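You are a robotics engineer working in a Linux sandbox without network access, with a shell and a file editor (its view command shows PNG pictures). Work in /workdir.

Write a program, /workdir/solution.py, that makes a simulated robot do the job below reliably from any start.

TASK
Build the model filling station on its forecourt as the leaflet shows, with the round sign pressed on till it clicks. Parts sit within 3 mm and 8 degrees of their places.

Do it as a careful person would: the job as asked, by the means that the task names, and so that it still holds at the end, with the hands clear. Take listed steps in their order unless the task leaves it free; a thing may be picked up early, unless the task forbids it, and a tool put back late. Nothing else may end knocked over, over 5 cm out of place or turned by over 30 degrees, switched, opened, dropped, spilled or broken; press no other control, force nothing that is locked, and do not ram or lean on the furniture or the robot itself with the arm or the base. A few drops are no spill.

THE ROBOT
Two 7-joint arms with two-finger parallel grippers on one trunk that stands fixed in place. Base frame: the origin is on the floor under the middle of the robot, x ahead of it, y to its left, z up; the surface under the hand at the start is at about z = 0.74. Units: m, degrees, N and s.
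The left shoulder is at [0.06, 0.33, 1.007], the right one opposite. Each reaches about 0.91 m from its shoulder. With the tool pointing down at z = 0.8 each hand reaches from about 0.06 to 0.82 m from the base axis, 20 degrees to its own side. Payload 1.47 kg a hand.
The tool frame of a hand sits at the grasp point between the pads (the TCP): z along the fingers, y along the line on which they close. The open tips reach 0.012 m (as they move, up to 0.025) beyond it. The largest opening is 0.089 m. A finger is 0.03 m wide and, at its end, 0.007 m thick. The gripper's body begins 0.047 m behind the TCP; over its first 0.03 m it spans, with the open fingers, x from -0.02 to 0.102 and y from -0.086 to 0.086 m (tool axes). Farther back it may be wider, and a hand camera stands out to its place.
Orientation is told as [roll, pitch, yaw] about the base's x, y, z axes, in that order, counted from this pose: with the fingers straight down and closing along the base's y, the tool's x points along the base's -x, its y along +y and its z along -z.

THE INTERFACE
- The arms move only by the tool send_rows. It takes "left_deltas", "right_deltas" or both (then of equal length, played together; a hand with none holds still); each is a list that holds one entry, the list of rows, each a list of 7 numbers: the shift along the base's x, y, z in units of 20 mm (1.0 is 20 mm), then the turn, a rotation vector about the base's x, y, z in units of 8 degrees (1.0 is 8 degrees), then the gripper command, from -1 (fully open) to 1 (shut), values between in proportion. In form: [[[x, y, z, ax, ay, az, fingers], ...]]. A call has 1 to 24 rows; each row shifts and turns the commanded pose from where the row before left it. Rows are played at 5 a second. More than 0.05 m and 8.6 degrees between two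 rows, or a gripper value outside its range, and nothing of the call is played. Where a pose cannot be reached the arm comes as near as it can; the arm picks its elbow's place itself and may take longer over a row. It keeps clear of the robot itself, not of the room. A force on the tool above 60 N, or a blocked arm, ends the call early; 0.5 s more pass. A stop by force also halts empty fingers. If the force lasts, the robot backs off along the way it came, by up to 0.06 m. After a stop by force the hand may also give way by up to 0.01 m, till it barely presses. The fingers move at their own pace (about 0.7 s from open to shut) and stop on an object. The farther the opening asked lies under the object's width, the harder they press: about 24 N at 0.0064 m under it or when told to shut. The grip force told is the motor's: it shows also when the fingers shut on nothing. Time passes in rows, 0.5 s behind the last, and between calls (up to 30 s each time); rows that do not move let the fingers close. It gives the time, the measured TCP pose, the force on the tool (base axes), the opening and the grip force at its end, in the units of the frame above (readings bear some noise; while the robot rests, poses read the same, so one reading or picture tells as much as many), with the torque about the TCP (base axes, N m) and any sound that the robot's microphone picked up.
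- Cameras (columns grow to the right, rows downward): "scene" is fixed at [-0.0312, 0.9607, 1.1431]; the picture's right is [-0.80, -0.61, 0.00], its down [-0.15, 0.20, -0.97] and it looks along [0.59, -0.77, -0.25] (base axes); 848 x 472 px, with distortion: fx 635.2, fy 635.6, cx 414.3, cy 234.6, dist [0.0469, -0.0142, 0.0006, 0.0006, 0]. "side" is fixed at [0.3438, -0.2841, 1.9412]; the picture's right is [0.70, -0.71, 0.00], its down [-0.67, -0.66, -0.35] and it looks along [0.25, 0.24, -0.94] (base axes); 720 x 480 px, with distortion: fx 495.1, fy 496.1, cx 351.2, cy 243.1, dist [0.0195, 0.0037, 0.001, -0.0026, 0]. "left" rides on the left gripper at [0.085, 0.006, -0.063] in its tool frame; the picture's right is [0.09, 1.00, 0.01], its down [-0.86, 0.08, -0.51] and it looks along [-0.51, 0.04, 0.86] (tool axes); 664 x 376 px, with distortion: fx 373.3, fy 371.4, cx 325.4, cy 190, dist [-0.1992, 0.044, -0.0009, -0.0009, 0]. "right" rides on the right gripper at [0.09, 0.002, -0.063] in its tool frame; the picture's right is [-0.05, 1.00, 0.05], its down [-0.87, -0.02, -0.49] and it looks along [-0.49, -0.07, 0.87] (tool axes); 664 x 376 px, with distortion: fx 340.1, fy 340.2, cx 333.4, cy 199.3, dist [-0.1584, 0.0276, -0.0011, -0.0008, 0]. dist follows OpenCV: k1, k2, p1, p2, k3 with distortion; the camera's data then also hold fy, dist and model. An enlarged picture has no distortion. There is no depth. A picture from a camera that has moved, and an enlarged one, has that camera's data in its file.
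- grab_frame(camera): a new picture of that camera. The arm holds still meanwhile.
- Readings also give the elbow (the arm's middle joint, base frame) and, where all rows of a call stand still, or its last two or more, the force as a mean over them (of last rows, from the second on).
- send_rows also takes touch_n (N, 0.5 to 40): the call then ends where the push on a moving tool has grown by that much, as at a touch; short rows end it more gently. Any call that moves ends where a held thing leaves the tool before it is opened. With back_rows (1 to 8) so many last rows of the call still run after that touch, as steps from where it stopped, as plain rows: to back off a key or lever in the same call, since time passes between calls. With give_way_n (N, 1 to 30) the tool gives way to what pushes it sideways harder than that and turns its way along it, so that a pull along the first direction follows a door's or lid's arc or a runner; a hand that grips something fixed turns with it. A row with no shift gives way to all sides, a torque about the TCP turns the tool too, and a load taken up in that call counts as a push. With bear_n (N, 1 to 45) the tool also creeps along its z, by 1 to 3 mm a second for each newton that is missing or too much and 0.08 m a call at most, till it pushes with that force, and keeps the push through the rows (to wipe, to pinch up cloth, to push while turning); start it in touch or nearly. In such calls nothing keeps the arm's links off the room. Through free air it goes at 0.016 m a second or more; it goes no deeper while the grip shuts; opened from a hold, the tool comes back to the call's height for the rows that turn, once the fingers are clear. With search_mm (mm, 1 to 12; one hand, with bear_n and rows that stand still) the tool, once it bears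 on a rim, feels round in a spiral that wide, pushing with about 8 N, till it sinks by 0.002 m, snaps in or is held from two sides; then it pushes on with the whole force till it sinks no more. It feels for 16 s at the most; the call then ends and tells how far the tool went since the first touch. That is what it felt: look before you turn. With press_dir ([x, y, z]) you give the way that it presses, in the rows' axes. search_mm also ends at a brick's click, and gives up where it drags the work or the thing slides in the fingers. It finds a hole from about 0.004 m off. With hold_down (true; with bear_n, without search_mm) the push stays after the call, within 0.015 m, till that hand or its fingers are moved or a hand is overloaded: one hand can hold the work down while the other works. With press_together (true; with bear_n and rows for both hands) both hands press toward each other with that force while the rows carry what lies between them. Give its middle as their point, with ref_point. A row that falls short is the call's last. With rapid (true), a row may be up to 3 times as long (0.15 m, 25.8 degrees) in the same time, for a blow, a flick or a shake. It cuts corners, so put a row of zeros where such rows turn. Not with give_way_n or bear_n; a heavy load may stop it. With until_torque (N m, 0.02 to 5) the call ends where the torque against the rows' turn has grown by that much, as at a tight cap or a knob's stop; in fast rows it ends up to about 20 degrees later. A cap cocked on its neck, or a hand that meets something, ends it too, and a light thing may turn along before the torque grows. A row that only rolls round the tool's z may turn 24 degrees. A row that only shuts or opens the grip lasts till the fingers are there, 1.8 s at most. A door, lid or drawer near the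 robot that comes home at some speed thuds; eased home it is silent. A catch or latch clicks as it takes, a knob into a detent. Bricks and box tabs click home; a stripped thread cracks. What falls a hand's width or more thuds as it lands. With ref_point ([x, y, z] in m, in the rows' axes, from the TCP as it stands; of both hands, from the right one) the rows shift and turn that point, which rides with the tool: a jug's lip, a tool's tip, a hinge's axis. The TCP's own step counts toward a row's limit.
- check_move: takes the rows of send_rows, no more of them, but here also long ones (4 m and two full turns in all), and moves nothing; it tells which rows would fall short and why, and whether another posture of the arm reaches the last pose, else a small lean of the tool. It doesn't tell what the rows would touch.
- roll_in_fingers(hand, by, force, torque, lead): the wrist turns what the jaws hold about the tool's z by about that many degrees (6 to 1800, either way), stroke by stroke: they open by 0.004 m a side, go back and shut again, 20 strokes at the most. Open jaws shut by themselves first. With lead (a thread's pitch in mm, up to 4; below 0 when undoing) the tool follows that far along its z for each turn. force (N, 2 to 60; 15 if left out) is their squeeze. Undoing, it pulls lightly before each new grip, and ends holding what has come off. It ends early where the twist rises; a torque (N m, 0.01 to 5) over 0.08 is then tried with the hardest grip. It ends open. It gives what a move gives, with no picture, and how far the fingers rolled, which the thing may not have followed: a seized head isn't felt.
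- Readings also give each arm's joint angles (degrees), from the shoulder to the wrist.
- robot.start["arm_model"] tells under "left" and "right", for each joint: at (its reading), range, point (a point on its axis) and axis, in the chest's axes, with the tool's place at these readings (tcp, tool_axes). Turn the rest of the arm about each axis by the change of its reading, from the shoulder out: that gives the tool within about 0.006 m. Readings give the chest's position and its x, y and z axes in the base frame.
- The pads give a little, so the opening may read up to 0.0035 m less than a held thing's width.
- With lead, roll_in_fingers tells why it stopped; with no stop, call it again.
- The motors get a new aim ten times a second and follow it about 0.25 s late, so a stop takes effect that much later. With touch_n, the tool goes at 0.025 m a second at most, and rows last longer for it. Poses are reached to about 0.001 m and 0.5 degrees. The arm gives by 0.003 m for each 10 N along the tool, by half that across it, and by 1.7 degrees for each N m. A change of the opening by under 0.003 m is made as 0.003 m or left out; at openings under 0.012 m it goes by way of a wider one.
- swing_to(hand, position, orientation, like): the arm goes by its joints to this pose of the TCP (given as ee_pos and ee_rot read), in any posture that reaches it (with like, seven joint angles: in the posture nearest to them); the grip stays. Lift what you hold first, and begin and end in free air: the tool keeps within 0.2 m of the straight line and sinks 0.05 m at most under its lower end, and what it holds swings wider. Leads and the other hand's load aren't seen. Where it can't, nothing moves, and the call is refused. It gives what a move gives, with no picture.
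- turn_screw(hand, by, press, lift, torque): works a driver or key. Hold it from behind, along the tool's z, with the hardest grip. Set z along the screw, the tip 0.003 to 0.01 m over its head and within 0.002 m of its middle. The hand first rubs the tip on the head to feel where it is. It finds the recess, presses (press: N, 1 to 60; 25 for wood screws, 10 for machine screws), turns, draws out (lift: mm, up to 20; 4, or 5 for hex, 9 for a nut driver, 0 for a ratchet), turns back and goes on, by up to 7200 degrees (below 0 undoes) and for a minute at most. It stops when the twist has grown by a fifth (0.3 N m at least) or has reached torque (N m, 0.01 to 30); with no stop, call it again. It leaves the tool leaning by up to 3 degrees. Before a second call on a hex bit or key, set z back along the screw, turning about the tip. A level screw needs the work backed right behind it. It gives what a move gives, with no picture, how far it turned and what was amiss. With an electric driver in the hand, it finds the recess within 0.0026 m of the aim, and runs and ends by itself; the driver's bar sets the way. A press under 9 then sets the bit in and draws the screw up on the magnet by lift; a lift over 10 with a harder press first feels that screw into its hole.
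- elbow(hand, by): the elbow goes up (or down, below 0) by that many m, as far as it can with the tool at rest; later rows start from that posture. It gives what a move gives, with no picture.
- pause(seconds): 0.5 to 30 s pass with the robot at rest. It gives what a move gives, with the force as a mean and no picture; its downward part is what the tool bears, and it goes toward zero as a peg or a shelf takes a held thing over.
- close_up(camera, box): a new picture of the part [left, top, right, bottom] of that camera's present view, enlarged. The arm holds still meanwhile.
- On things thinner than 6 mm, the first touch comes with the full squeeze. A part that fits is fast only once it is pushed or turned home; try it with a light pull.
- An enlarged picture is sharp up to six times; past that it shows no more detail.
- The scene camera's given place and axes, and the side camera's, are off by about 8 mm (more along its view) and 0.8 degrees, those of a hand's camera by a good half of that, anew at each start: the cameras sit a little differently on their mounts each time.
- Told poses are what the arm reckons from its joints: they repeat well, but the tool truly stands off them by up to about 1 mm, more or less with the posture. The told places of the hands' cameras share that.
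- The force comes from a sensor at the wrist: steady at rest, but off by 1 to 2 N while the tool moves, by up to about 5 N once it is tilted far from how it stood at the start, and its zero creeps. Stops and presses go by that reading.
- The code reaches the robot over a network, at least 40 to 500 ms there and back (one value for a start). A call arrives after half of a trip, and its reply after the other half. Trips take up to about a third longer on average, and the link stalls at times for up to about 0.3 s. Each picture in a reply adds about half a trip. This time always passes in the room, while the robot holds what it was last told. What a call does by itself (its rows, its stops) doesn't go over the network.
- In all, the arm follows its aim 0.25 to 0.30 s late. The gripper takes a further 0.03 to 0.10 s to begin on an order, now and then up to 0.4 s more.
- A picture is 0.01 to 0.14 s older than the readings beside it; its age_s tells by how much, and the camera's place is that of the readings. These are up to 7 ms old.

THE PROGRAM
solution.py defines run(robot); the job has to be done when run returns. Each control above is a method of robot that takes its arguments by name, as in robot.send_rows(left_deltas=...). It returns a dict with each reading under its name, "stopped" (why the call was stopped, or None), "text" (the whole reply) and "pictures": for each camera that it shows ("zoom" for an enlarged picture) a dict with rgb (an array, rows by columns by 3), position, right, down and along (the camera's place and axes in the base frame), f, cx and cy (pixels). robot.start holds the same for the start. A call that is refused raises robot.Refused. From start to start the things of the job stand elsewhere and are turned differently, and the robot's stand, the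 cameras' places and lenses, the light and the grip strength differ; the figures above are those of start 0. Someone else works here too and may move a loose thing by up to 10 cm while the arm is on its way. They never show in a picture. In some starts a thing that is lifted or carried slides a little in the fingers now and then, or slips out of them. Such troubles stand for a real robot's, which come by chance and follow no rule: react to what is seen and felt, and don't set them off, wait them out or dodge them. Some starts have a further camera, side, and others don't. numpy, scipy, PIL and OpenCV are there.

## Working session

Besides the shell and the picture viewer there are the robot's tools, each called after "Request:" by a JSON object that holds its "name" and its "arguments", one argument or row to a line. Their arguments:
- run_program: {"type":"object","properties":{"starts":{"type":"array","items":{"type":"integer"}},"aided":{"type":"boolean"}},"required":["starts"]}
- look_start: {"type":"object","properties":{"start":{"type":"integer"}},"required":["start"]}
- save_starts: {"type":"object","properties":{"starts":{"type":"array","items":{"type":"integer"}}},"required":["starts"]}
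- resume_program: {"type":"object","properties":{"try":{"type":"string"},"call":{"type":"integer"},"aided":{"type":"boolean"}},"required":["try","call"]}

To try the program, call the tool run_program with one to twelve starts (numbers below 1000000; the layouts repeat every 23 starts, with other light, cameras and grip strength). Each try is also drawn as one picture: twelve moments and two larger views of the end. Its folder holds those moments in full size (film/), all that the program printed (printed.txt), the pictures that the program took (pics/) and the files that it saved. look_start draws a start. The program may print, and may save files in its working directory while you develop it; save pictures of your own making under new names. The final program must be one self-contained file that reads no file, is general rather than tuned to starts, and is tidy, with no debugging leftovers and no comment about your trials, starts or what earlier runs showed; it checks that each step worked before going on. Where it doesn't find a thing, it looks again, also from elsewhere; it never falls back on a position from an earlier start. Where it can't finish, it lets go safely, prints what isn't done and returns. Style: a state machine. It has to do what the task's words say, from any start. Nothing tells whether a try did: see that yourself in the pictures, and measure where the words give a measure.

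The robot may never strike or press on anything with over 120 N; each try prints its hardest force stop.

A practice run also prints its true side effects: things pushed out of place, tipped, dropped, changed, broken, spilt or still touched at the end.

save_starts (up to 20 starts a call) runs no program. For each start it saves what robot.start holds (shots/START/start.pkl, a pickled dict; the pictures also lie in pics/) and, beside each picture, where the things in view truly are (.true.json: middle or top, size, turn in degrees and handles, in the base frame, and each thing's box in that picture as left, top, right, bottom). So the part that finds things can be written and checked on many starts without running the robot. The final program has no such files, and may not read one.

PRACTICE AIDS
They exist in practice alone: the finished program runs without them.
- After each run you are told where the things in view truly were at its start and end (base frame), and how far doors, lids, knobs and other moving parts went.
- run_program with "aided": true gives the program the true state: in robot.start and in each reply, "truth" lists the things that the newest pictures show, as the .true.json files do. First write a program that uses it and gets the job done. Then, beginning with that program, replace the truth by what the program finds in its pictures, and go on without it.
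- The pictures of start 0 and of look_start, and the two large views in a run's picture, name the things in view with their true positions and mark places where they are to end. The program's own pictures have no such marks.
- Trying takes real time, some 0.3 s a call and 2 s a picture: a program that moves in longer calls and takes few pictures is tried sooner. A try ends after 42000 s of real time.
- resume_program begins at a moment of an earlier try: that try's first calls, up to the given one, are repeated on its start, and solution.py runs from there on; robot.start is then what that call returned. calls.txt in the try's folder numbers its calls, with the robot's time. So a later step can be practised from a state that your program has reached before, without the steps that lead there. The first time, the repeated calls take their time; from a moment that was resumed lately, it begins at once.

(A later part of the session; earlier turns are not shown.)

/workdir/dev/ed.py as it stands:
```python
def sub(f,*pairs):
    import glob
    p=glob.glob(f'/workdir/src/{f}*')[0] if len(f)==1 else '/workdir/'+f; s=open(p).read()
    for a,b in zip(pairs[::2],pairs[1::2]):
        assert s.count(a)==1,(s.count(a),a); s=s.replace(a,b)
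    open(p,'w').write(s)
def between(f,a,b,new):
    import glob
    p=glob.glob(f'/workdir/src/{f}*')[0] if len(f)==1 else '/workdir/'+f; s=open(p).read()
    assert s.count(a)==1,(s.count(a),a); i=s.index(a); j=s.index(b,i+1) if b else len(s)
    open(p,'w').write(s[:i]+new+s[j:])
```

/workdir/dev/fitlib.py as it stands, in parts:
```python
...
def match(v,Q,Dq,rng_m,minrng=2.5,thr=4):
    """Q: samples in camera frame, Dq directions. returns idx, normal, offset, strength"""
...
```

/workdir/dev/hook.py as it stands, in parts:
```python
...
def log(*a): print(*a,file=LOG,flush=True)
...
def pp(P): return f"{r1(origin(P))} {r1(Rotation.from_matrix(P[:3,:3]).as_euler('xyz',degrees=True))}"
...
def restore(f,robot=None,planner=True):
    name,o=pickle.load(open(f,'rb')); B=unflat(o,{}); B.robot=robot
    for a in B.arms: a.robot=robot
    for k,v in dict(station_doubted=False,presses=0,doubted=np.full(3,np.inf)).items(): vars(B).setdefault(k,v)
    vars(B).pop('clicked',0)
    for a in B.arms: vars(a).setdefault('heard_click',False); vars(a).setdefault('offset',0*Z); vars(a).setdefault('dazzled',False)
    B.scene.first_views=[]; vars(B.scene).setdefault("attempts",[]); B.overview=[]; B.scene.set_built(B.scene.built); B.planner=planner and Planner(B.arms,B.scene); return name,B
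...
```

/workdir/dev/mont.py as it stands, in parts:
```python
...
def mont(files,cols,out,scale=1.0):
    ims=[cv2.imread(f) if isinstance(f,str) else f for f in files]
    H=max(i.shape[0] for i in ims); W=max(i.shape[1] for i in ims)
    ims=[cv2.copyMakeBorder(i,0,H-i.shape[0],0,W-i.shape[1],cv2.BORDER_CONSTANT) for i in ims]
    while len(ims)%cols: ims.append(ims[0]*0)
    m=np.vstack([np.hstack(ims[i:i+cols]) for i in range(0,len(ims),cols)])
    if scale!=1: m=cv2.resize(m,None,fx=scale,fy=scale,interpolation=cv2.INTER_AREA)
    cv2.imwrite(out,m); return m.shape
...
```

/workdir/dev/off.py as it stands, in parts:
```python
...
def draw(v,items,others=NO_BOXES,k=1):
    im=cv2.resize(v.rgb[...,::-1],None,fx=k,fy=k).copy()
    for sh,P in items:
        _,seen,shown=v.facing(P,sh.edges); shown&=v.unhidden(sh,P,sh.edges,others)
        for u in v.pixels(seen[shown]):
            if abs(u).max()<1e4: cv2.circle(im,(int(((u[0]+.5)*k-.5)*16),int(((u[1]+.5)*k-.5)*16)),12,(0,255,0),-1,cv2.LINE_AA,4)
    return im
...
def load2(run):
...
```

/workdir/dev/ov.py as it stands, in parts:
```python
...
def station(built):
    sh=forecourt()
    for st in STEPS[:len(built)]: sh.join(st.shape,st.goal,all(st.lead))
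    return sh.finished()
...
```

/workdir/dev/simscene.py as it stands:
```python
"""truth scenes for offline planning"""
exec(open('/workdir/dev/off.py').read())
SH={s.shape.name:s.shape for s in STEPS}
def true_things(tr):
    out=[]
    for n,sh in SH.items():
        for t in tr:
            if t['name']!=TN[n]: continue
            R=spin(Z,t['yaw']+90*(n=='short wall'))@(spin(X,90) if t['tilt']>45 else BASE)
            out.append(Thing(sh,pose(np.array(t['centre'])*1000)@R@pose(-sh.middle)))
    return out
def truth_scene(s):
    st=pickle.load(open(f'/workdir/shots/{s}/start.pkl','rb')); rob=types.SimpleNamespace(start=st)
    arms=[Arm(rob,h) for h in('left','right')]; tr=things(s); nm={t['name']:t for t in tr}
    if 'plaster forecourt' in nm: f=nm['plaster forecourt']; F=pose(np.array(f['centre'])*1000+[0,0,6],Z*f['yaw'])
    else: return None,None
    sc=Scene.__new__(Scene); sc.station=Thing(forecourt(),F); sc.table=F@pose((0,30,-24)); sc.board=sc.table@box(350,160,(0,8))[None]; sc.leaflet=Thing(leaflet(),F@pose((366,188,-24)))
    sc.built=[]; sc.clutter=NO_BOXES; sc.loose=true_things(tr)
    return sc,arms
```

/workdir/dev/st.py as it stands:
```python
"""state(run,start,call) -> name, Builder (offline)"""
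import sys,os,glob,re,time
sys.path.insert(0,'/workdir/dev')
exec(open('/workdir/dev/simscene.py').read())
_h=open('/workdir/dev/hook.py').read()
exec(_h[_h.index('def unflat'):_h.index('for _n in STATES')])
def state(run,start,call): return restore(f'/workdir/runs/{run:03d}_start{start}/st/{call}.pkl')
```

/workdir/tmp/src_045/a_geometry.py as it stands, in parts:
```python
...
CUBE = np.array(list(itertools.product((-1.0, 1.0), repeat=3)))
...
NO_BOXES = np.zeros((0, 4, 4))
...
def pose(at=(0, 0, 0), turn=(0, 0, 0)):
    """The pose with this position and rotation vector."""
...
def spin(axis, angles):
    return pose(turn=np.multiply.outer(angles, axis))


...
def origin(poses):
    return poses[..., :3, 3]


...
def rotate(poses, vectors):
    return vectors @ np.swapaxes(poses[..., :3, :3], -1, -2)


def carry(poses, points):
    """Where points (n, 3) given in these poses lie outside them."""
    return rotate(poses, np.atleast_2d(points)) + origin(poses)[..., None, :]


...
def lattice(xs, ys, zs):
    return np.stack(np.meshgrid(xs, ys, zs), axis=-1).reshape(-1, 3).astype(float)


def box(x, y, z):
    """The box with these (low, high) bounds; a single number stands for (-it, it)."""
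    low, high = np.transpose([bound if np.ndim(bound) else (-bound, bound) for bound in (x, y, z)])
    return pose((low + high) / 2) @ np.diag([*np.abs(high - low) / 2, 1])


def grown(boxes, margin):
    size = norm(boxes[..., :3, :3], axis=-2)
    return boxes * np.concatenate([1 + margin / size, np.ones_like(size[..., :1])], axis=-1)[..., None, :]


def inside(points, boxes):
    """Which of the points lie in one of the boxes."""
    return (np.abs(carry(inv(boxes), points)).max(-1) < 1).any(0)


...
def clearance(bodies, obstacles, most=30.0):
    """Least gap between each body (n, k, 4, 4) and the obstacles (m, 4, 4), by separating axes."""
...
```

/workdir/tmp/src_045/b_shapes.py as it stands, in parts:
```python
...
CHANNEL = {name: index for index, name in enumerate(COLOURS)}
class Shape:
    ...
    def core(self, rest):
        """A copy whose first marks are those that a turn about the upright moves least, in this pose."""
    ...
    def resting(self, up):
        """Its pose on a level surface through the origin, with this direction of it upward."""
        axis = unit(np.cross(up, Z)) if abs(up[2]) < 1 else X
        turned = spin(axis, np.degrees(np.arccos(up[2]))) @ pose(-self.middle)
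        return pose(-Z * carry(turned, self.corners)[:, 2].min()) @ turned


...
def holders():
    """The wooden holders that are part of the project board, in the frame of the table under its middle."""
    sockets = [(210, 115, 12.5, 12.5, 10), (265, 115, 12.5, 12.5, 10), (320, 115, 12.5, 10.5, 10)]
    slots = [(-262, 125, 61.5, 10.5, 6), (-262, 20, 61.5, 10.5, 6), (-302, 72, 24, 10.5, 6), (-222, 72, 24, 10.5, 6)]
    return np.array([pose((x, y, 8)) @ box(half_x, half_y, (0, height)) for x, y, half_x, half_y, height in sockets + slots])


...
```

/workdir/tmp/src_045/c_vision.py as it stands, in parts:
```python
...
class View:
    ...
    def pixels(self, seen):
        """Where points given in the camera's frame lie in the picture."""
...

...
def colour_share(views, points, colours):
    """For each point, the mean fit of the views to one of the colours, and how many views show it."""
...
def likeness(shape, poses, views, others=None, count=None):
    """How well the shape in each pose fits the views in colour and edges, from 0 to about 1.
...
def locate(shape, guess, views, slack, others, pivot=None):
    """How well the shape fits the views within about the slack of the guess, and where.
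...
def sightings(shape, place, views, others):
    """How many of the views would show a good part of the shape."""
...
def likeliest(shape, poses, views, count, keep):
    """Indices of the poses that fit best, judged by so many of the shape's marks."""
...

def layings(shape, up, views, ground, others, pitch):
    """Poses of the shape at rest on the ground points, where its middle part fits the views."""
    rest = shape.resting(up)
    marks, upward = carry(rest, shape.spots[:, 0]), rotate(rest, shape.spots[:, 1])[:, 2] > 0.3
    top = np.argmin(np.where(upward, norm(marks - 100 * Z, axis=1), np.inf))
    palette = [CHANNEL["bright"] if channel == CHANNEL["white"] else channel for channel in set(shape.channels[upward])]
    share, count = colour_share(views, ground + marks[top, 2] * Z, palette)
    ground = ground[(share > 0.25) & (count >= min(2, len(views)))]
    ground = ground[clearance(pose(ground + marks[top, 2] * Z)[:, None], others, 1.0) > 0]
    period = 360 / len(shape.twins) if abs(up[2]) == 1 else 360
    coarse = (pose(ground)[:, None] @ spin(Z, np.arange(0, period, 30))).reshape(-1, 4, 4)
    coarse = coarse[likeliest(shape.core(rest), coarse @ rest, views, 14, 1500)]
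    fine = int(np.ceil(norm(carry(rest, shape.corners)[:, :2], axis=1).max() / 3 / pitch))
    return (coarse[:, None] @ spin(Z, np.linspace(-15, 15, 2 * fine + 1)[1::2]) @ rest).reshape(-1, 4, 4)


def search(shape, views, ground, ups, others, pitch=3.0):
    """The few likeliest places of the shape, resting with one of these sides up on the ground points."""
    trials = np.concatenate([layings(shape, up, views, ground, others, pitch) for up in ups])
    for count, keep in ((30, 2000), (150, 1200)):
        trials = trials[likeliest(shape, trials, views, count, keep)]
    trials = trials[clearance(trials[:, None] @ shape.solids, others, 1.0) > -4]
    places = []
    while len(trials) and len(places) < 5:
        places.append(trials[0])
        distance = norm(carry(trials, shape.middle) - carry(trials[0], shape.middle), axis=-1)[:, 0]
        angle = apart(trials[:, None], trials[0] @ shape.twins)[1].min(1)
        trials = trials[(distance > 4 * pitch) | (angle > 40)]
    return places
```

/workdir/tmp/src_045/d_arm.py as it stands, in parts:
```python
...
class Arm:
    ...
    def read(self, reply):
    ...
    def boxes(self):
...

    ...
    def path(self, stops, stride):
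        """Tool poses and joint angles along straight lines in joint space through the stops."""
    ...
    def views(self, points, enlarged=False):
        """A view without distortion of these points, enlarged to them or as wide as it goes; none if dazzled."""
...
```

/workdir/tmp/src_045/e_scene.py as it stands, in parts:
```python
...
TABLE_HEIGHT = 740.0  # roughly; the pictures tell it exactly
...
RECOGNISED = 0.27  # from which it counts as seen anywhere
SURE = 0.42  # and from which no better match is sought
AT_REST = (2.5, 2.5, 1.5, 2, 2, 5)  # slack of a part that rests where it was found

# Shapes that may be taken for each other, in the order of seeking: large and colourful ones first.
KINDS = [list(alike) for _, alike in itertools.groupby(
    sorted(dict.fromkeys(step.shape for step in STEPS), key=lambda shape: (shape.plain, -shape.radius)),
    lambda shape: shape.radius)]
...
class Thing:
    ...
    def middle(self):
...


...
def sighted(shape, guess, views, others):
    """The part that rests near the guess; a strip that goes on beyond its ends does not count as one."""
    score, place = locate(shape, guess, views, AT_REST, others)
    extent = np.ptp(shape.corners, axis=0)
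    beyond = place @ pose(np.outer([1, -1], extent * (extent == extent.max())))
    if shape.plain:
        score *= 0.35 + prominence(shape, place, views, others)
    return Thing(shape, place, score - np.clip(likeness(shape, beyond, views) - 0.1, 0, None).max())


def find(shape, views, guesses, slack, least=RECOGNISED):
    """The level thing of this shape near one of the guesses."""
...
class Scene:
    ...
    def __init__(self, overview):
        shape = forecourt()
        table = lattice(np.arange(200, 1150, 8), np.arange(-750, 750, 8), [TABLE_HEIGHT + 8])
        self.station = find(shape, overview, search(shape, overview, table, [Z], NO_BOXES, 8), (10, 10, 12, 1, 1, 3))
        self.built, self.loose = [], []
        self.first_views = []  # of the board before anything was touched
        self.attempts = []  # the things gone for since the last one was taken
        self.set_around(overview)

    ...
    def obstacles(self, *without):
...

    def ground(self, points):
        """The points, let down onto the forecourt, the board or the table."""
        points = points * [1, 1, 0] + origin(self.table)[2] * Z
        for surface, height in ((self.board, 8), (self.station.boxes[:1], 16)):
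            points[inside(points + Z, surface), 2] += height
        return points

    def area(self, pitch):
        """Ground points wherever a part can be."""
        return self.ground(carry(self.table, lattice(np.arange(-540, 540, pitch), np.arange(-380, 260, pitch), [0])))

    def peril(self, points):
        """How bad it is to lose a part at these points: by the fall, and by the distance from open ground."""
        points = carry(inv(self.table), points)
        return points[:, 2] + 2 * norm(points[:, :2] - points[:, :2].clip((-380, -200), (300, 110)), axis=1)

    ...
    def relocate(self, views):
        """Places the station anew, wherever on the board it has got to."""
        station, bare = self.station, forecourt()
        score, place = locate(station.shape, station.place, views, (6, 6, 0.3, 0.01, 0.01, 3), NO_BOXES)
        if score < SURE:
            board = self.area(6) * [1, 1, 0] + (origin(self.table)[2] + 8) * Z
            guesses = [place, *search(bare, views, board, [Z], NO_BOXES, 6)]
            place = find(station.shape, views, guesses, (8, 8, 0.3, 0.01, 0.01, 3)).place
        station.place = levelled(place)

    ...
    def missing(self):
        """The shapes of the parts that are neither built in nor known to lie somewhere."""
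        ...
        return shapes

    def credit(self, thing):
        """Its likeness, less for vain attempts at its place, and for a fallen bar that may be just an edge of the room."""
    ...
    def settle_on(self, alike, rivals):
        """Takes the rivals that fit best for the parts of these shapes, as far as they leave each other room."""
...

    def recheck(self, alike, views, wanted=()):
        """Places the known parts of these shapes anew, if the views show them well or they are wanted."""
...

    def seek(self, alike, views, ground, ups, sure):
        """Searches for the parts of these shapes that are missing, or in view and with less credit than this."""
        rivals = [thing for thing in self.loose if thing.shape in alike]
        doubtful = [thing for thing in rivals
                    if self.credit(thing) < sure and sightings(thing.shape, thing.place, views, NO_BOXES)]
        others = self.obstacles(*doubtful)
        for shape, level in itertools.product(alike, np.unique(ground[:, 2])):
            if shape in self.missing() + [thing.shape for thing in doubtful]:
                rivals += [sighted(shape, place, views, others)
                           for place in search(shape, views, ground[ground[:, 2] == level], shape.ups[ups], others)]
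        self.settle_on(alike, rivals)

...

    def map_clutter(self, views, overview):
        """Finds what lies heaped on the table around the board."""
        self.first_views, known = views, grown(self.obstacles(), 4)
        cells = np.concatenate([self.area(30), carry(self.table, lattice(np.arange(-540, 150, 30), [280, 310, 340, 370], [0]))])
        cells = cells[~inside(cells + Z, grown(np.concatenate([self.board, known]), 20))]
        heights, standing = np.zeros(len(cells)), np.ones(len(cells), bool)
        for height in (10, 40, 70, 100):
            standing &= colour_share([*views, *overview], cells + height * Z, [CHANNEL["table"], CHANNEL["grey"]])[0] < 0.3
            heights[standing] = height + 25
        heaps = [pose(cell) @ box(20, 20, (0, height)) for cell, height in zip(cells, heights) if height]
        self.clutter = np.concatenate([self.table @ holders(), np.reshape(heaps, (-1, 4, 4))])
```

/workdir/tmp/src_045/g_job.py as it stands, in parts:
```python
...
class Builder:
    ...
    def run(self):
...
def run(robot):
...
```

View /workdir/tmp/m.png

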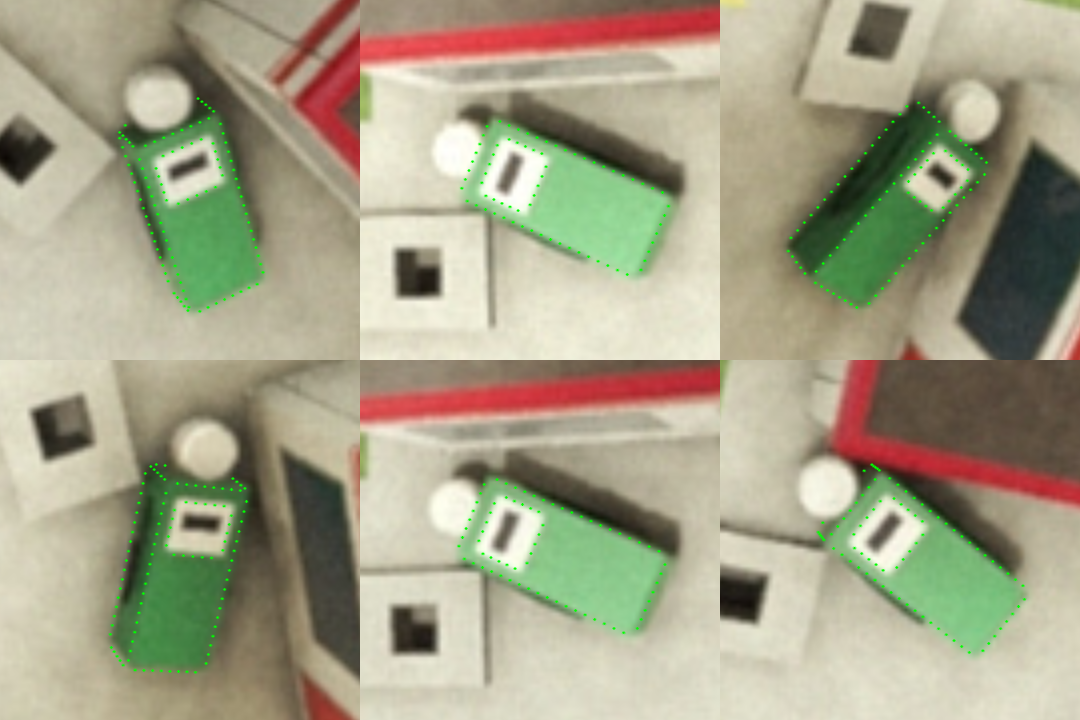

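```bash
cd /workdir && cat src/a_geometry.py; cat dev/ed.py; cat dev/ev.py; cat tmp/x_taxi.py | head -30
```

```text
"""Builds the model filling station on its forecourt, in the order of the leaflet.

Lengths are in mm and angles in degrees.  A pose is a 4x4 matrix, and a box is the 4x4
matrix that maps the cube [-1, 1]^3 onto it.  Most functions also take stacks of them.
"""
import contextlib
import copy
import itertools
import re
import warnings
from dataclasses import dataclass, replace

import cv2
import numpy as np
from numpy.linalg import inv, norm
from scipy.spatial.transform import Rotation

warnings.filterwarnings("ignore", "Gimbal lock")


class Trouble(Exception):
    """A step did not work out."""


# ---------------------------------------------------------------------------- geometry

X, Y, Z = np.eye(3)
CUBE = np.array(list(itertools.product((-1.0, 1.0), repeat=3)))
BASE = np.eye(4)
NO_BOXES = np.zeros((0, 4, 4))


def unit(vectors):
    return vectors / np.maximum(norm(vectors, axis=-1, keepdims=True), 1e-9)


def pose(at=(0, 0, 0), turn=(0, 0, 0)):
    """The pose with this position and rotation vector."""
    at, turn = np.broadcast_arrays(np.asarray(at, float), np.asarray(turn, float))
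    rotation = Rotation.from_rotvec(np.radians(turn).reshape(-1, 3)).as_matrix()
    result = np.tile(np.eye(4), at.shape[:-1] + (1, 1))
    result[..., :3, :3] = rotation.reshape(at.shape + (3,))
    result[..., :3, 3] = at
    return result


def spin(axis, angles):
    return pose(turn=np.multiply.outer(angles, axis))


def frame(metres, axes):
    """The pose that a reading gives as a position and three axes."""
    return pose(1000 * np.array(metres),
                Rotation.from_matrix(np.transpose(axes)).as_rotvec(degrees=True))


def levelled(place):
    return pose(origin(place), Z * np.degrees(np.arctan2(place[1, 0], place[0, 0])))


def angle_between(a, b):
    return np.degrees(np.arccos(np.clip((a * b).sum(-1), -1, 1)))


def origin(poses):
    return poses[..., :3, 3]


def turn_of(poses):
    turns = Rotation.from_matrix(poses[..., :3, :3].reshape(-1, 3, 3)).as_rotvec(degrees=True)
    return turns.reshape(poses.shape[:-2] + (3,))


def rotate(poses, vectors):
    return vectors @ np.swapaxes(poses[..., :3, :3], -1, -2)


def carry(poses, points):
    """Where points (n, 3) given in these poses lie outside them."""
    return rotate(poses, np.atleast_2d(points)) + origin(poses)[..., None, :]


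def step_between(a, b):
    """Shift and turn, in the outer axes, from pose a to pose b."""
    return np.concatenate([origin(b) - origin(a), turn_of(b @ inv(a))], axis=-1)


def stepped(poses, steps):
    """The poses shifted, and turned about their own origins, in the outer axes."""
    steps = np.asarray(steps, float)
    return pose(origin(poses) + steps[..., :3], steps[..., 3:]) @ pose(-origin(poses)) @ poses


def apart(a, b):
    """Distance and angle between poses."""
    step = step_between(a, b)
    return norm(step[..., :3], axis=-1), norm(step[..., 3:], axis=-1)


def line(a, b, stride=25.0, swing=7.0):
    """Evenly spaced poses from a (left out) to b."""
    distance, angle = apart(a, b)
    count = int(max(distance / stride, angle / swing)) + 1
    return stepped(a, np.outer(np.arange(1, count + 1) / count, step_between(a, b)))


def lattice(xs, ys, zs):
    return np.stack(np.meshgrid(xs, ys, zs), axis=-1).reshape(-1, 3).astype(float)


def box(x, y, z):
    """The box with these (low, high) bounds; a single number stands for (-it, it)."""
    low, high = np.transpose([bound if np.ndim(bound) else (-bound, bound) for bound in (x, y, z)])
    return pose((low + high) / 2) @ np.diag([*np.abs(high - low) / 2, 1])


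def grown(boxes, margin):
    size = norm(boxes[..., :3, :3], axis=-2)
    return boxes * np.concatenate([1 + margin / size, np.ones_like(size[..., :1])], axis=-1)[..., None, :]


def inside(points, boxes):
    """Which of the points lie in one of the boxes."""
    return (np.abs(carry(inv(boxes), points)).max(-1) < 1).any(0)


def corners(boxes):
    return carry(boxes, CUBE).reshape(boxes.shape[:-3] + (-1, 3))


def clearance(bodies, obstacles, most=30.0):
    """Least gap between each body (n, k, 4, 4) and the obstacles (m, 4, 4), by separating axes."""
    result = np.full(len(bodies), most)
    if not len(bodies) or not len(obstacles):
        return result
    if bodies[..., 0, 0].size * (len(obstacles) + 20) > 300000:
        return np.concatenate([clearance(half, obstacles, most) for half in np.array_split(bodies, 2)])
    size = norm(obstacles[:, :3, :3], axis=1)
    into = inv(obstacles / np.c_[size, np.ones(len(size))][:, None])
    centres = np.einsum("mij,nkj->nkmi", into[:, :3], bodies[..., 3], optimize=True)
    radius = norm(bodies[..., :3, :3], axis=(-2, -1))
    n, k, m = np.nonzero((np.abs(centres) - size).max(-1) - radius[..., None] < most)
    sides = np.swapaxes(into[m, :3, :3] @ bodies[n, k, :3, :3], 1, 2)
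    crossed = np.cross(sides[:, :, None], np.eye(3)).reshape(-1, 9, 3)
    axes = unit(np.concatenate([np.broadcast_to(np.eye(3), sides.shape), sides, crossed], axis=1))
    gaps = (np.abs(axes @ centres[n, k, m, :, None])[..., 0]
            - np.abs(axes @ np.swapaxes(sides, 1, 2)).sum(-1) - (np.abs(axes) @ size[m, :, None])[..., 0])
    np.minimum.at(result, n, np.where(norm(axes, axis=-1) > 0.5, gaps, -np.inf).max(-1))
    return result


def hidden(eye, points, boxes):
    """Which points have one of the boxes between them and the eye."""
    into = inv(boxes)
    begin = carry(into, eye[None])
    along = carry(into, points + unit(eye - points)) - begin + 1e-12
    near, far = (-1 - begin) / along, (1 - begin) / along
    enter, leave = np.minimum(near, far).max(-1), np.maximum(near, far).min(-1)
    return ((enter < leave) & (enter < 1) & (enter > 0)).any(0)
def sub(f,*pairs):
    import glob
    p=glob.glob(f'/workdir/src/{f}*')[0] if len(f)==1 else '/workdir/'+f; s=open(p).read()
    for a,b in zip(pairs[::2],pairs[1::2]):
        assert s.count(a)==1,(s.count(a),a); s=s.replace(a,b)
    open(p,'w').write(s)
def between(f,a,b,new):
    import glob
    p=glob.glob(f'/workdir/src/{f}*')[0] if len(f)==1 else '/workdir/'+f; s=open(p).read()
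    assert s.count(a)==1,(s.count(a),a); i=s.index(a); j=s.index(b,i+1) if b else len(s)
    open(p,'w').write(s[:i]+new+s[j:])
"""ev.py runs... : offline survey evaluation"""
exec(open('/workdir/dev/simscene.py').read())
def setup(run):
    V,S,tr,calls,start=load2(run)
    F=trueF(tr); sc=Scene.__new__(Scene); sc.station=Thing(forecourt(),F); sc.built=[]; sc.loose=[]; sc.first_views=[]; sc.attempts=[]
    L=open(glob.glob('/workdir/runs/'+run)[0]+'/log.txt').read(); import re
    m=re.findall(r"cal \[.*'\] (\[.*?\]) (\[.*?\])",L)[-1]; sc.station.place=pose(eval(m[0]),eval(m[1]))
    sc.table=sc.station.place@pose((0,30,-24)); sc.board=sc.table@box(350,160,(0,8))[None]; sc.clutter=NO_BOXES; sc.leaflet=Thing(leaflet(),sc.station.place@pose((365,191,-24)))
    return sc,[V[i] for i,s in enumerate(S) if s['tag']=='survey'],tr,start
if __name__=='__main__':
  for run in sys.argv[1:]:
    sc,vs,tr,start=setup(run); t=time.time(); sc.review(vs); [sc.recheck(a,vs) for a in KINDS]; t1=time.time(); sc.map_clutter(vs,[])
    out=[]
    for th in sc.loose:
        if th.shape.name in('taxi','shop front','long wall'):
            o=sc.obstacles(th); alt=[(th.shape,180)]*(th.shape.name!='long wall')+{'taxi':[],'shop front':[(SH['long wall'],0)],'long wall':[(SH['shop front'],0),(SH['shop front'],180)]}[th.shape.name]
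            out.append(th.shape.name[0].upper()+' '.join(f"{max(sighted(s,th.place@pose((x,0,0),a*Z),vs,o).score for x in((0,-6,-11) if s.name=='taxi' else(0,)))-th.score:.2f}" for s,a in alt))
    for th in sc.loose:
        e=err(th.shape,th.place,tr); s=th.score
        out.append(f"{th.shape.name[:7]} {s:.2f}"+('' if e.startswith('ok') else ' '+e))
    print(run,f'{t1-t:.0f}s','|'.join(out),'MISSING' if sc.missing() else '',[s.name for s in sc.missing()] or '',len(sc.clutter))
def _sv(s):
    NOW[0]='taxi'; sc=s.scene
    sc.loose=[Thing(SHORT_WALL,pose((x,y,756))) for x in (657,708,762) for y in (200,256,300)]
    P=pose((508,298,755.5),85*Z); pts=carry(P,lattice([-62,0,62],[-26,26],[0,35]))
    s.look_alone(s.arms[0],pts,14,(190,230,280),enlarged=True,spread=90)
    s.park(s.arms[0])
    return None
_sv.__name__='survey'; Builder.survey=_sv
```

```bash
cd /workdir && cat > tmp/ed2.py <<'E'
import sys; sys.path.insert(0,'/workdir/dev')
from ed import *
sub('a','''def hidden(eye, points, boxes):''','''def grounded(points, bed):
    """The points, let down onto the topmost of these boxes."""
    def cells(points):
        return np.int32(points[..., :2] / 2 + [100, 500])

    heights = np.zeros((1000, 1000))
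    for piece in sorted(carry(bed, CUBE), key=lambda piece: piece[:, 2].max()):
        cv2.fillConvexPoly(heights, cv2.convexHull(cells(piece)), piece[:, 2].max())
    cell = cells(points).clip(0, 999)
    return np.concatenate([points[..., :2], heights[cell[..., 1:], cell[..., :1]]], axis=-1)


def bedded(places, outline, bed):
    """The level places, let down and tipped till a slab within these corners rests on the boxes."""
    low, high = outline.min(0) + 2.5, outline.max(0) - 2.5
    sole = lattice(*[np.linspace(low[k], high[k], min(int((high - low)[k] / 7) + 2, 9)) for k in (0, 1)], [0])
    axes = rotate(spin(Z, np.arange(0, 360, 30)), X)
    tips = pose(turn=[0 * Z, *np.multiply.outer([4, 8, 13, 19, 26, 35], axes).reshape(-1, 3)])
    rises, result = np.float32(rotate(tips, sole)[..., 2]), places.copy()
    for batch in np.array_split(result, len(result) // 1000 + 1):
        under = np.float32(grounded(carry(batch, sole), bed)[..., 2])
        batch[:, 2, 3], uneven = under[:, 0], np.ptp(under, axis=1) > 0
        heights = (under[uneven, None] - rises).max(-1)
        batch[uneven, 2, 3] = heights.min(1)
        batch[uneven] = batch[uneven] @ tips[heights.argmin(1)]
    return result


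def hidden(eye, points, boxes):''')
between('c','def layings(','    for count, keep in ((30, 2000)','''def layings(shape, up, views, spots, bed, others, pitch):
    """Poses of the shape at rest on the bed over these spots, where its middle part fits the views."""
    rest, ground = shape.resting(up), grounded(spots, bed)
    outline, marks = carry(rest, shape.corners), carry(rest, shape.spots[:, 0])
    upward, reach = rotate(rest, shape.spots[:, 1])[:, 2] > 0.3, norm(outline[:, :2], axis=1).max()
    tops = ground + marks[np.argmin(np.where(upward, norm(marks - 100 * Z, axis=1), np.inf)), 2] * Z
    ledges = np.max([grounded(ground + reach / 2 * way, bed) for way in (X, Y, -X, -Y)], axis=0)[:, 2] - ground[:, 2]
    palette = [CHANNEL["bright"] if channel == CHANNEL["white"] else channel for channel in set(shape.channels[upward])]
    coloured = np.zeros(len(ground), bool)
    for propped in (0, 7, 14):
        share, count = colour_share(views, tops[ledges >= propped] + propped * Z, palette)
        coloured[ledges >= propped] |= (share > 0.25) & (count >= min(2, len(views)))
    ground = ground[coloured][clearance(pose(tops[coloured])[:, None], others, 1.0) > 0]
    period = 360 / len(shape.twins) if abs(up[2]) == 1 else 360
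    coarse = (pose(ground)[:, None] @ spin(Z, np.arange(0, period, 30))).reshape(-1, 4, 4)
    coarse = coarse[likeliest(shape.core(rest), bedded(coarse, outline, bed) @ rest, views, 14, 1500)]
    turns = np.linspace(-15, 15, 2 * int(np.ceil(reach / 3 / pitch)) + 1)[1::2]
    return bedded((coarse[:, None] @ spin(Z, turns)).reshape(-1, 4, 4), outline, bed) @ rest


def search(shape, views, spots, bed, ups, others, pitch=3.0):
    """The few likeliest places of the shape, resting with one of these sides up on the bed over these spots."""
    trials = np.concatenate([layings(shape, up, views, spots, bed, others, pitch) for up in ups])
''')
sub('e','''        table = lattice(np.arange(200, 1150, 8), np.arange(-750, 750, 8), [TABLE_HEIGHT + 8])
        self.station = find(shape, overview, search(shape, overview, table, [Z], NO_BOXES, 8), (10, 10, 12, 1, 1, 3))
''','''        spots, bed = lattice(np.arange(200, 1150, 8), np.arange(-750, 750, 8), [0]), box(2000, 2000, TABLE_HEIGHT + 8)[None]
        self.station = find(shape, overview, search(shape, overview, spots, bed, [Z], NO_BOXES, 8), (10, 10, 12, 1, 1, 3))
''','''            board = self.area(6) * [1, 1, 0] + (origin(self.table)[2] + 8) * Z
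            guesses = [place, *search(bare, views, board, [Z], NO_BOXES, 6)]
''','''            guesses = [place, *search(bare, views, self.area(6), self.floor, [Z], NO_BOXES, 6)]
''','''AT_REST = (2.5, 2.5, 1.5, 2, 2, 5)  # slack of a part that rests where it was found
''','''LEVEL = (2.5, 2.5, 1.5, 2, 2, 5)  # slack of a part that was found resting on one of its sides
ASKEW = (3, 3, 3, 6, 6, 6)  # and of one that leans on something
''','''    score, place = locate(shape, guess, views, AT_REST, others)
''','''    score, place = locate(shape, guess, views, LEVEL if np.abs(guess[2, :3]).max() > 0.998 else ASKEW, others)
''')
between('e','    def ground(self, points):','    def peril(','''    def area(self, pitch):
        """Points on the table wherever a part can be."""
        return carry(self.table, lattice(np.arange(-540, 540, pitch), np.arange(-380, 260, pitch), [0]))

''')
between('e','    def seek(self, alike','    def map_clutter(','''    def seek(self, alike, views, anyhow=False):
        """Searches for the missing or doubtful parts of these shapes: as they usually stand, or however they may have fallen."""
        rivals, spots, bed = [thing for thing in self.loose if thing.shape in alike], self.area(3), self.floor
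        doubtful = [thing for thing in rivals if self.credit(thing) < (RECOGNISED if anyhow else SURE)
                    and sightings(thing.shape, thing.place, views, NO_BOXES)]
        others = self.obstacles(*doubtful)
        if anyhow:
            bed = np.concatenate([bed, self.table @ holders(), self.obstacles(self.leaflet, *doubtful)])
        else:
            spots = spots[~inside(spots + 12 * Z, self.station.boxes[:1])]
        for shape in alike:
            if shape in self.missing() + [thing.shape for thing in doubtful]:
                ups = shape.ups if anyhow else shape.ups[:shape.usual]
                rivals += [sighted(shape, place, views, others) for place in search(shape, views, spots, bed, ups, others)]
        self.settle_on(alike, rivals)

    def review(self, views, wanted=()):
        """Checks the known parts and seeks the others; the wanted ones also in unusual places and postures."""
        for alike in KINDS:
            self.recheck(alike, views, wanted)
            self.seek(alike, views)
        for alike in KINDS:
            if set(alike) & set(wanted):
                self.seek(alike, views, anyhow=True)

''')
E
python3 tmp/ed2.py && grep -n "area(\|\.ground(" src/*.py
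```

```text
src/e_scene.py:116:    def area(self, pitch):
src/e_scene.py:139:            guesses = [place, *search(bare, views, self.area(6), self.floor, [Z], NO_BOXES, 6)]
src/e_scene.py:216:        rivals, spots, bed = [thing for thing in self.loose if thing.shape in alike], self.area(3), self.floor
src/e_scene.py:242:        cells = np.concatenate([self.area(30), carry(self.table, lattice(np.arange(-540, 150, 30), [280, 310, 340, 370], [0]))])
src/f_plan.py:143:        spots = scene.area(20)
```

```bash
cd /workdir && export OMP_NUM_THREADS=1 && cat > tmp/ed3.py <<'E'
import sys; sys.path.insert(0,'/workdir/dev')
from ed import *
sub('f','''        spots = scene.area(20)
        spots = spots[inside(spots - Z, grown(scene.board, [-25, -25, 0]))]
''','''        spots = grounded(scene.area(20), scene.floor)
        spots = spots[inside(spots - Z, grown(scene.board, [-25, -25, 0])) & ~inside(spots + Z, scene.station.boxes)]
''')
E
python3 tmp/ed3.py; python3 - <<'E'
import glob,re,collections,numpy as np
D=collections.defaultdict(list)
for f in glob.glob('/workdir/runs/04[0-6]*/log.txt'):
    last={}
    for l in open(f):
        m=re.match(r'     ([a-z ]+) (\d\.\d\d) \[',l)
        if m: last[m[1]]=float(m[2])
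        m=re.match(r'   PLAN ([a-z ]+) (left|right)',l)
        if m and m[1] in last: D[m[1]].append(last[m[1]])
for k,v in D.items(): print(k,len(v),np.sort(v)[:8],np.median(v))
E
cat > tmp/q2.py <<'E'
exec(open('/workdir/dev/st.py').read())
V,S,tr,calls,start=load2('046_start1022')
name,B=restore('/workdir/runs/046_start1022/st/283.pkl',planner=False); sc=B.scene
sh=SH['shop front']; print([m.name for m in sc.missing()])
_s=sighted
def sighted(*a):
    t=_s(*a); print('    ',t.shape.name,round(t.score,2),pp(a[1]),'->',pp(t.place)); return t
for idx in ([70,71,72],[108,109,110],list(range(73,89))):
    views=[V[i] for i in idx]; sc.loose=[t for t in sc.loose if t.shape is not sh]; t0=time.time()
    sc.seek([k for k in KINDS if sh in k][0],views,True); print(idx,time.time()-t0,[(round(t.score,2),pp(t.place),t.middle.round()) for t in sc.loose if t.shape is sh])
E
python3 tmp/q2.py
```

```text
short wall 43 [0.47 0.48 0.5  0.53 0.56 0.56 0.58 0.59] 0.67
long wall 21 [0.59 0.61 0.62 0.63 0.66 0.69 0.71 0.71] 0.72
shop front 31 [0.28 0.29 0.32 0.32 0.58 0.6  0.71 0.72] 0.78
roof 21 [0.7  0.8  0.8  0.84 0.85 0.86 0.88 0.9 ] 0.92
red pump 25 [0.45 0.56 0.57 0.6  0.64 0.64 0.65 0.68] 0.72
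green pump 28 [0.3  0.47 0.47 0.48 0.51 0.52 0.53 0.55] 0.615
column 51 [0.32 0.35 0.37 0.38 0.4  0.4  0.42 0.43] 0.54
canopy 23 [0.46 0.56 0.59 0.6  0.62 0.63 0.64 0.66] 0.7
pole 20 [0.4  0.48 0.52 0.56 0.6  0.61 0.61 0.61] 0.685
sign 18 [0.55 0.61 0.64 0.65 0.68 0.76 0.82 0.87] 0.87
taxi 33 [0.49 0.56 0.6  0.61 0.62 0.62 0.67 0.69] 0.76
['shop front']
     shop front 0.52 [611.9 120.4 783.1] [ 109.     0.  -178.1] -> [606.7 119.  784.3] [ 109.2   -0.2 -178.6]
     shop front 0.26 [603.9 178.  770. ] [82.   0.   1.9] -> [604.8 179.2 768.7] [76.7  2.5  0.3]
     shop front 0.24 [569.1  27.8 771.4] [  0.    0.  -94.3] -> [569.7  29.7 772.1] [ -0.2  -0.4 -94.2]
     shop front 0.18 [756.4 -82.7 892.1] [180.  -35.  175.7] -> [757.  -73.3 890.4] [-161.2  -32.4  171.6]
     shop front 0.21 [588.5 -64.5 775.4] [ 90.    0.  -88.1] -> [588.6 -64.  773.6] [ 89.7  -2.2 -86.5]
[70, 71, 72] 11.885496377944946 [(np.float64(0.52), '[606.7 119.  784.3] [ 109.2   -0.2 -178.6]', array([606., 155., 772.]))]
     shop front 0.49 [611.9 120.4 783.1] [ 109.     0.  -178.1] -> [606.6 119.2 784.3] [ 109.2   -0.4 -178.5]
     shop front 0.2 [742.8 -98.6 898.9] [148.8  16.7 -81.8] -> [744.9 -98.3 897.9] [145.7  17.8 -82.2]
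     shop front 0.22 [591.8 -83.9 775.4] [90.   0.  -5.6] -> [593.  -84.3 773.7] [89.6  3.6 -5.2]
     shop front 0.09 [591.8 -76.9 775.4] [ 90.    0.  -84.4] -> [589.1 -79.5 776.6] [ 89.5  -3.7 -88.4]
     shop front 0.19 [587.   -7.5 775.4] [ 90.    0.  -88.1] -> [586.2 -10.1 774.9] [ 90.5   0.9 -89.5]
[108, 109, 110] 14.208591222763062 [(np.float64(0.49), '[606.6 119.2 784.3] [ 109.2   -0.4 -178.5]', array([606., 155., 772.]))]
     shop front 0.54 [614.9 120.4 783.1] [ 109.     0.  -178.1] -> [606.4 119.3 784.1] [ 109.    -0.1 -178.6]
     shop front 0.3 [603.9 178.  770. ] [82.   0.   1.9] -> [604.6 177.9 768.2] [79.9 -1.8  2.1]
     shop front 0.18 [731.4 498.4 751.4] [ 90.    0.  178.1] -> [732.3 500.  752.9] [ 90.1   2.3 176.5]
     shop front 0.24 [ 435.7 -253.8  751.4] [  90.     0.  -178.1] -> [ 435.  -257.5  750.6] [  91.6    0.4 -178.6]
     shop front 0.12 [717.9 498.3 751.4] [  90.     0.  -170.6] -> [715.  500.9 753.7] [  91.3   -0.4 -175. ]
[73, 74, 75, 76, 77, 78, 79, 80, 81, 82, 83, 84, 85, 86, 87, 88] 69.3927309513092 [(np.float64(0.54), '[606.4 119.3 784.1] [ 109.    -0.1 -178.6]', array([605., 155., 772.]))]
```

```bash
cd /workdir && export OMP_NUM_THREADS=1 && cat > tmp/q3.py <<'E'
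exec(open('/workdir/dev/st.py').read())
V,S,tr,calls,start=load2('046_start1022')
name,B=restore('/workdir/runs/046_start1022/st/283.pkl',planner=False); sc=B.scene
sh=SH['shop front']
views=[V[i] for i in range(73,81)]
import cProfile,pstats
cProfile.run("sc.seek([k for k in KINDS if sh in k][0],views,True)",'/tmp/p'); pstats.Stats('/tmp/p').sort_stats('cumtime').print_stats(14)
t=[t for t in sc.loose if t.shape is sh][0]; ims=[]
for i in (70,71,72,108,109,110):
    v=V[i]; c=v.pixels(carry(inv(v.camera),t.middle))[0].astype(int); im=draw(v,[(t.shape,t.place)],k=2); ims.append(im[(c[1]-90)*2:(c[1]+90)*2,(c[0]-90)*2:(c[0]+90)*2])
    print(round(likeness(sh,t.place[None],[v],sc.obstacles(t))[0],2))
mont(ims,3,'/workdir/tmp/m.png',1)
E
python3 tmp/q3.py | cut -c1-130 | grep -v "^$"
```

```text
Mon Jan  4 19:56:07 2027    /tmp/p
         2298883 function calls (2298799 primitive calls) in 36.577 seconds
   Ordered by: cumulative time
   List reduced from 257 to 14 due to restriction <14>
   ncalls  tottime  percall  cumtime  percall filename:lineno(function)
        1    0.000    0.000   36.577   36.577 {built-in method builtins.exec}
        1    0.000    0.000   36.577   36.577 <string>:1(<module>)
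        1    0.000    0.000   36.577   36.577 <string>:1334(seek)
        1    0.001    0.001   34.868   34.868 <string>:804(search)
        6    0.305    0.051   33.936    5.656 <string>:784(layings)
        8    1.347    0.168   20.864    2.608 <string>:772(likeliest)
     1026    6.241    0.006   19.684    0.019 <string>:621(likeness)
       12    1.813    0.151   12.994    1.083 <string>:164(bedded)
   241869    8.055    0.000    8.055    0.000 {method 'reduce' of 'numpy.ufunc' objects}
   190559    0.055    0.000    6.724    0.000 {method 'max' of 'numpy.ndarray' objects}
     8836    2.451    0.000    6.321    0.001 <string>:598(facing)
    20732    1.489    0.000    4.925    0.000 <string>:78(carry)
     8884    0.252    0.000    4.828    0.001 <string>:593(cells)
0.5
0.4
0.44
0.54
0.38
0.36
```

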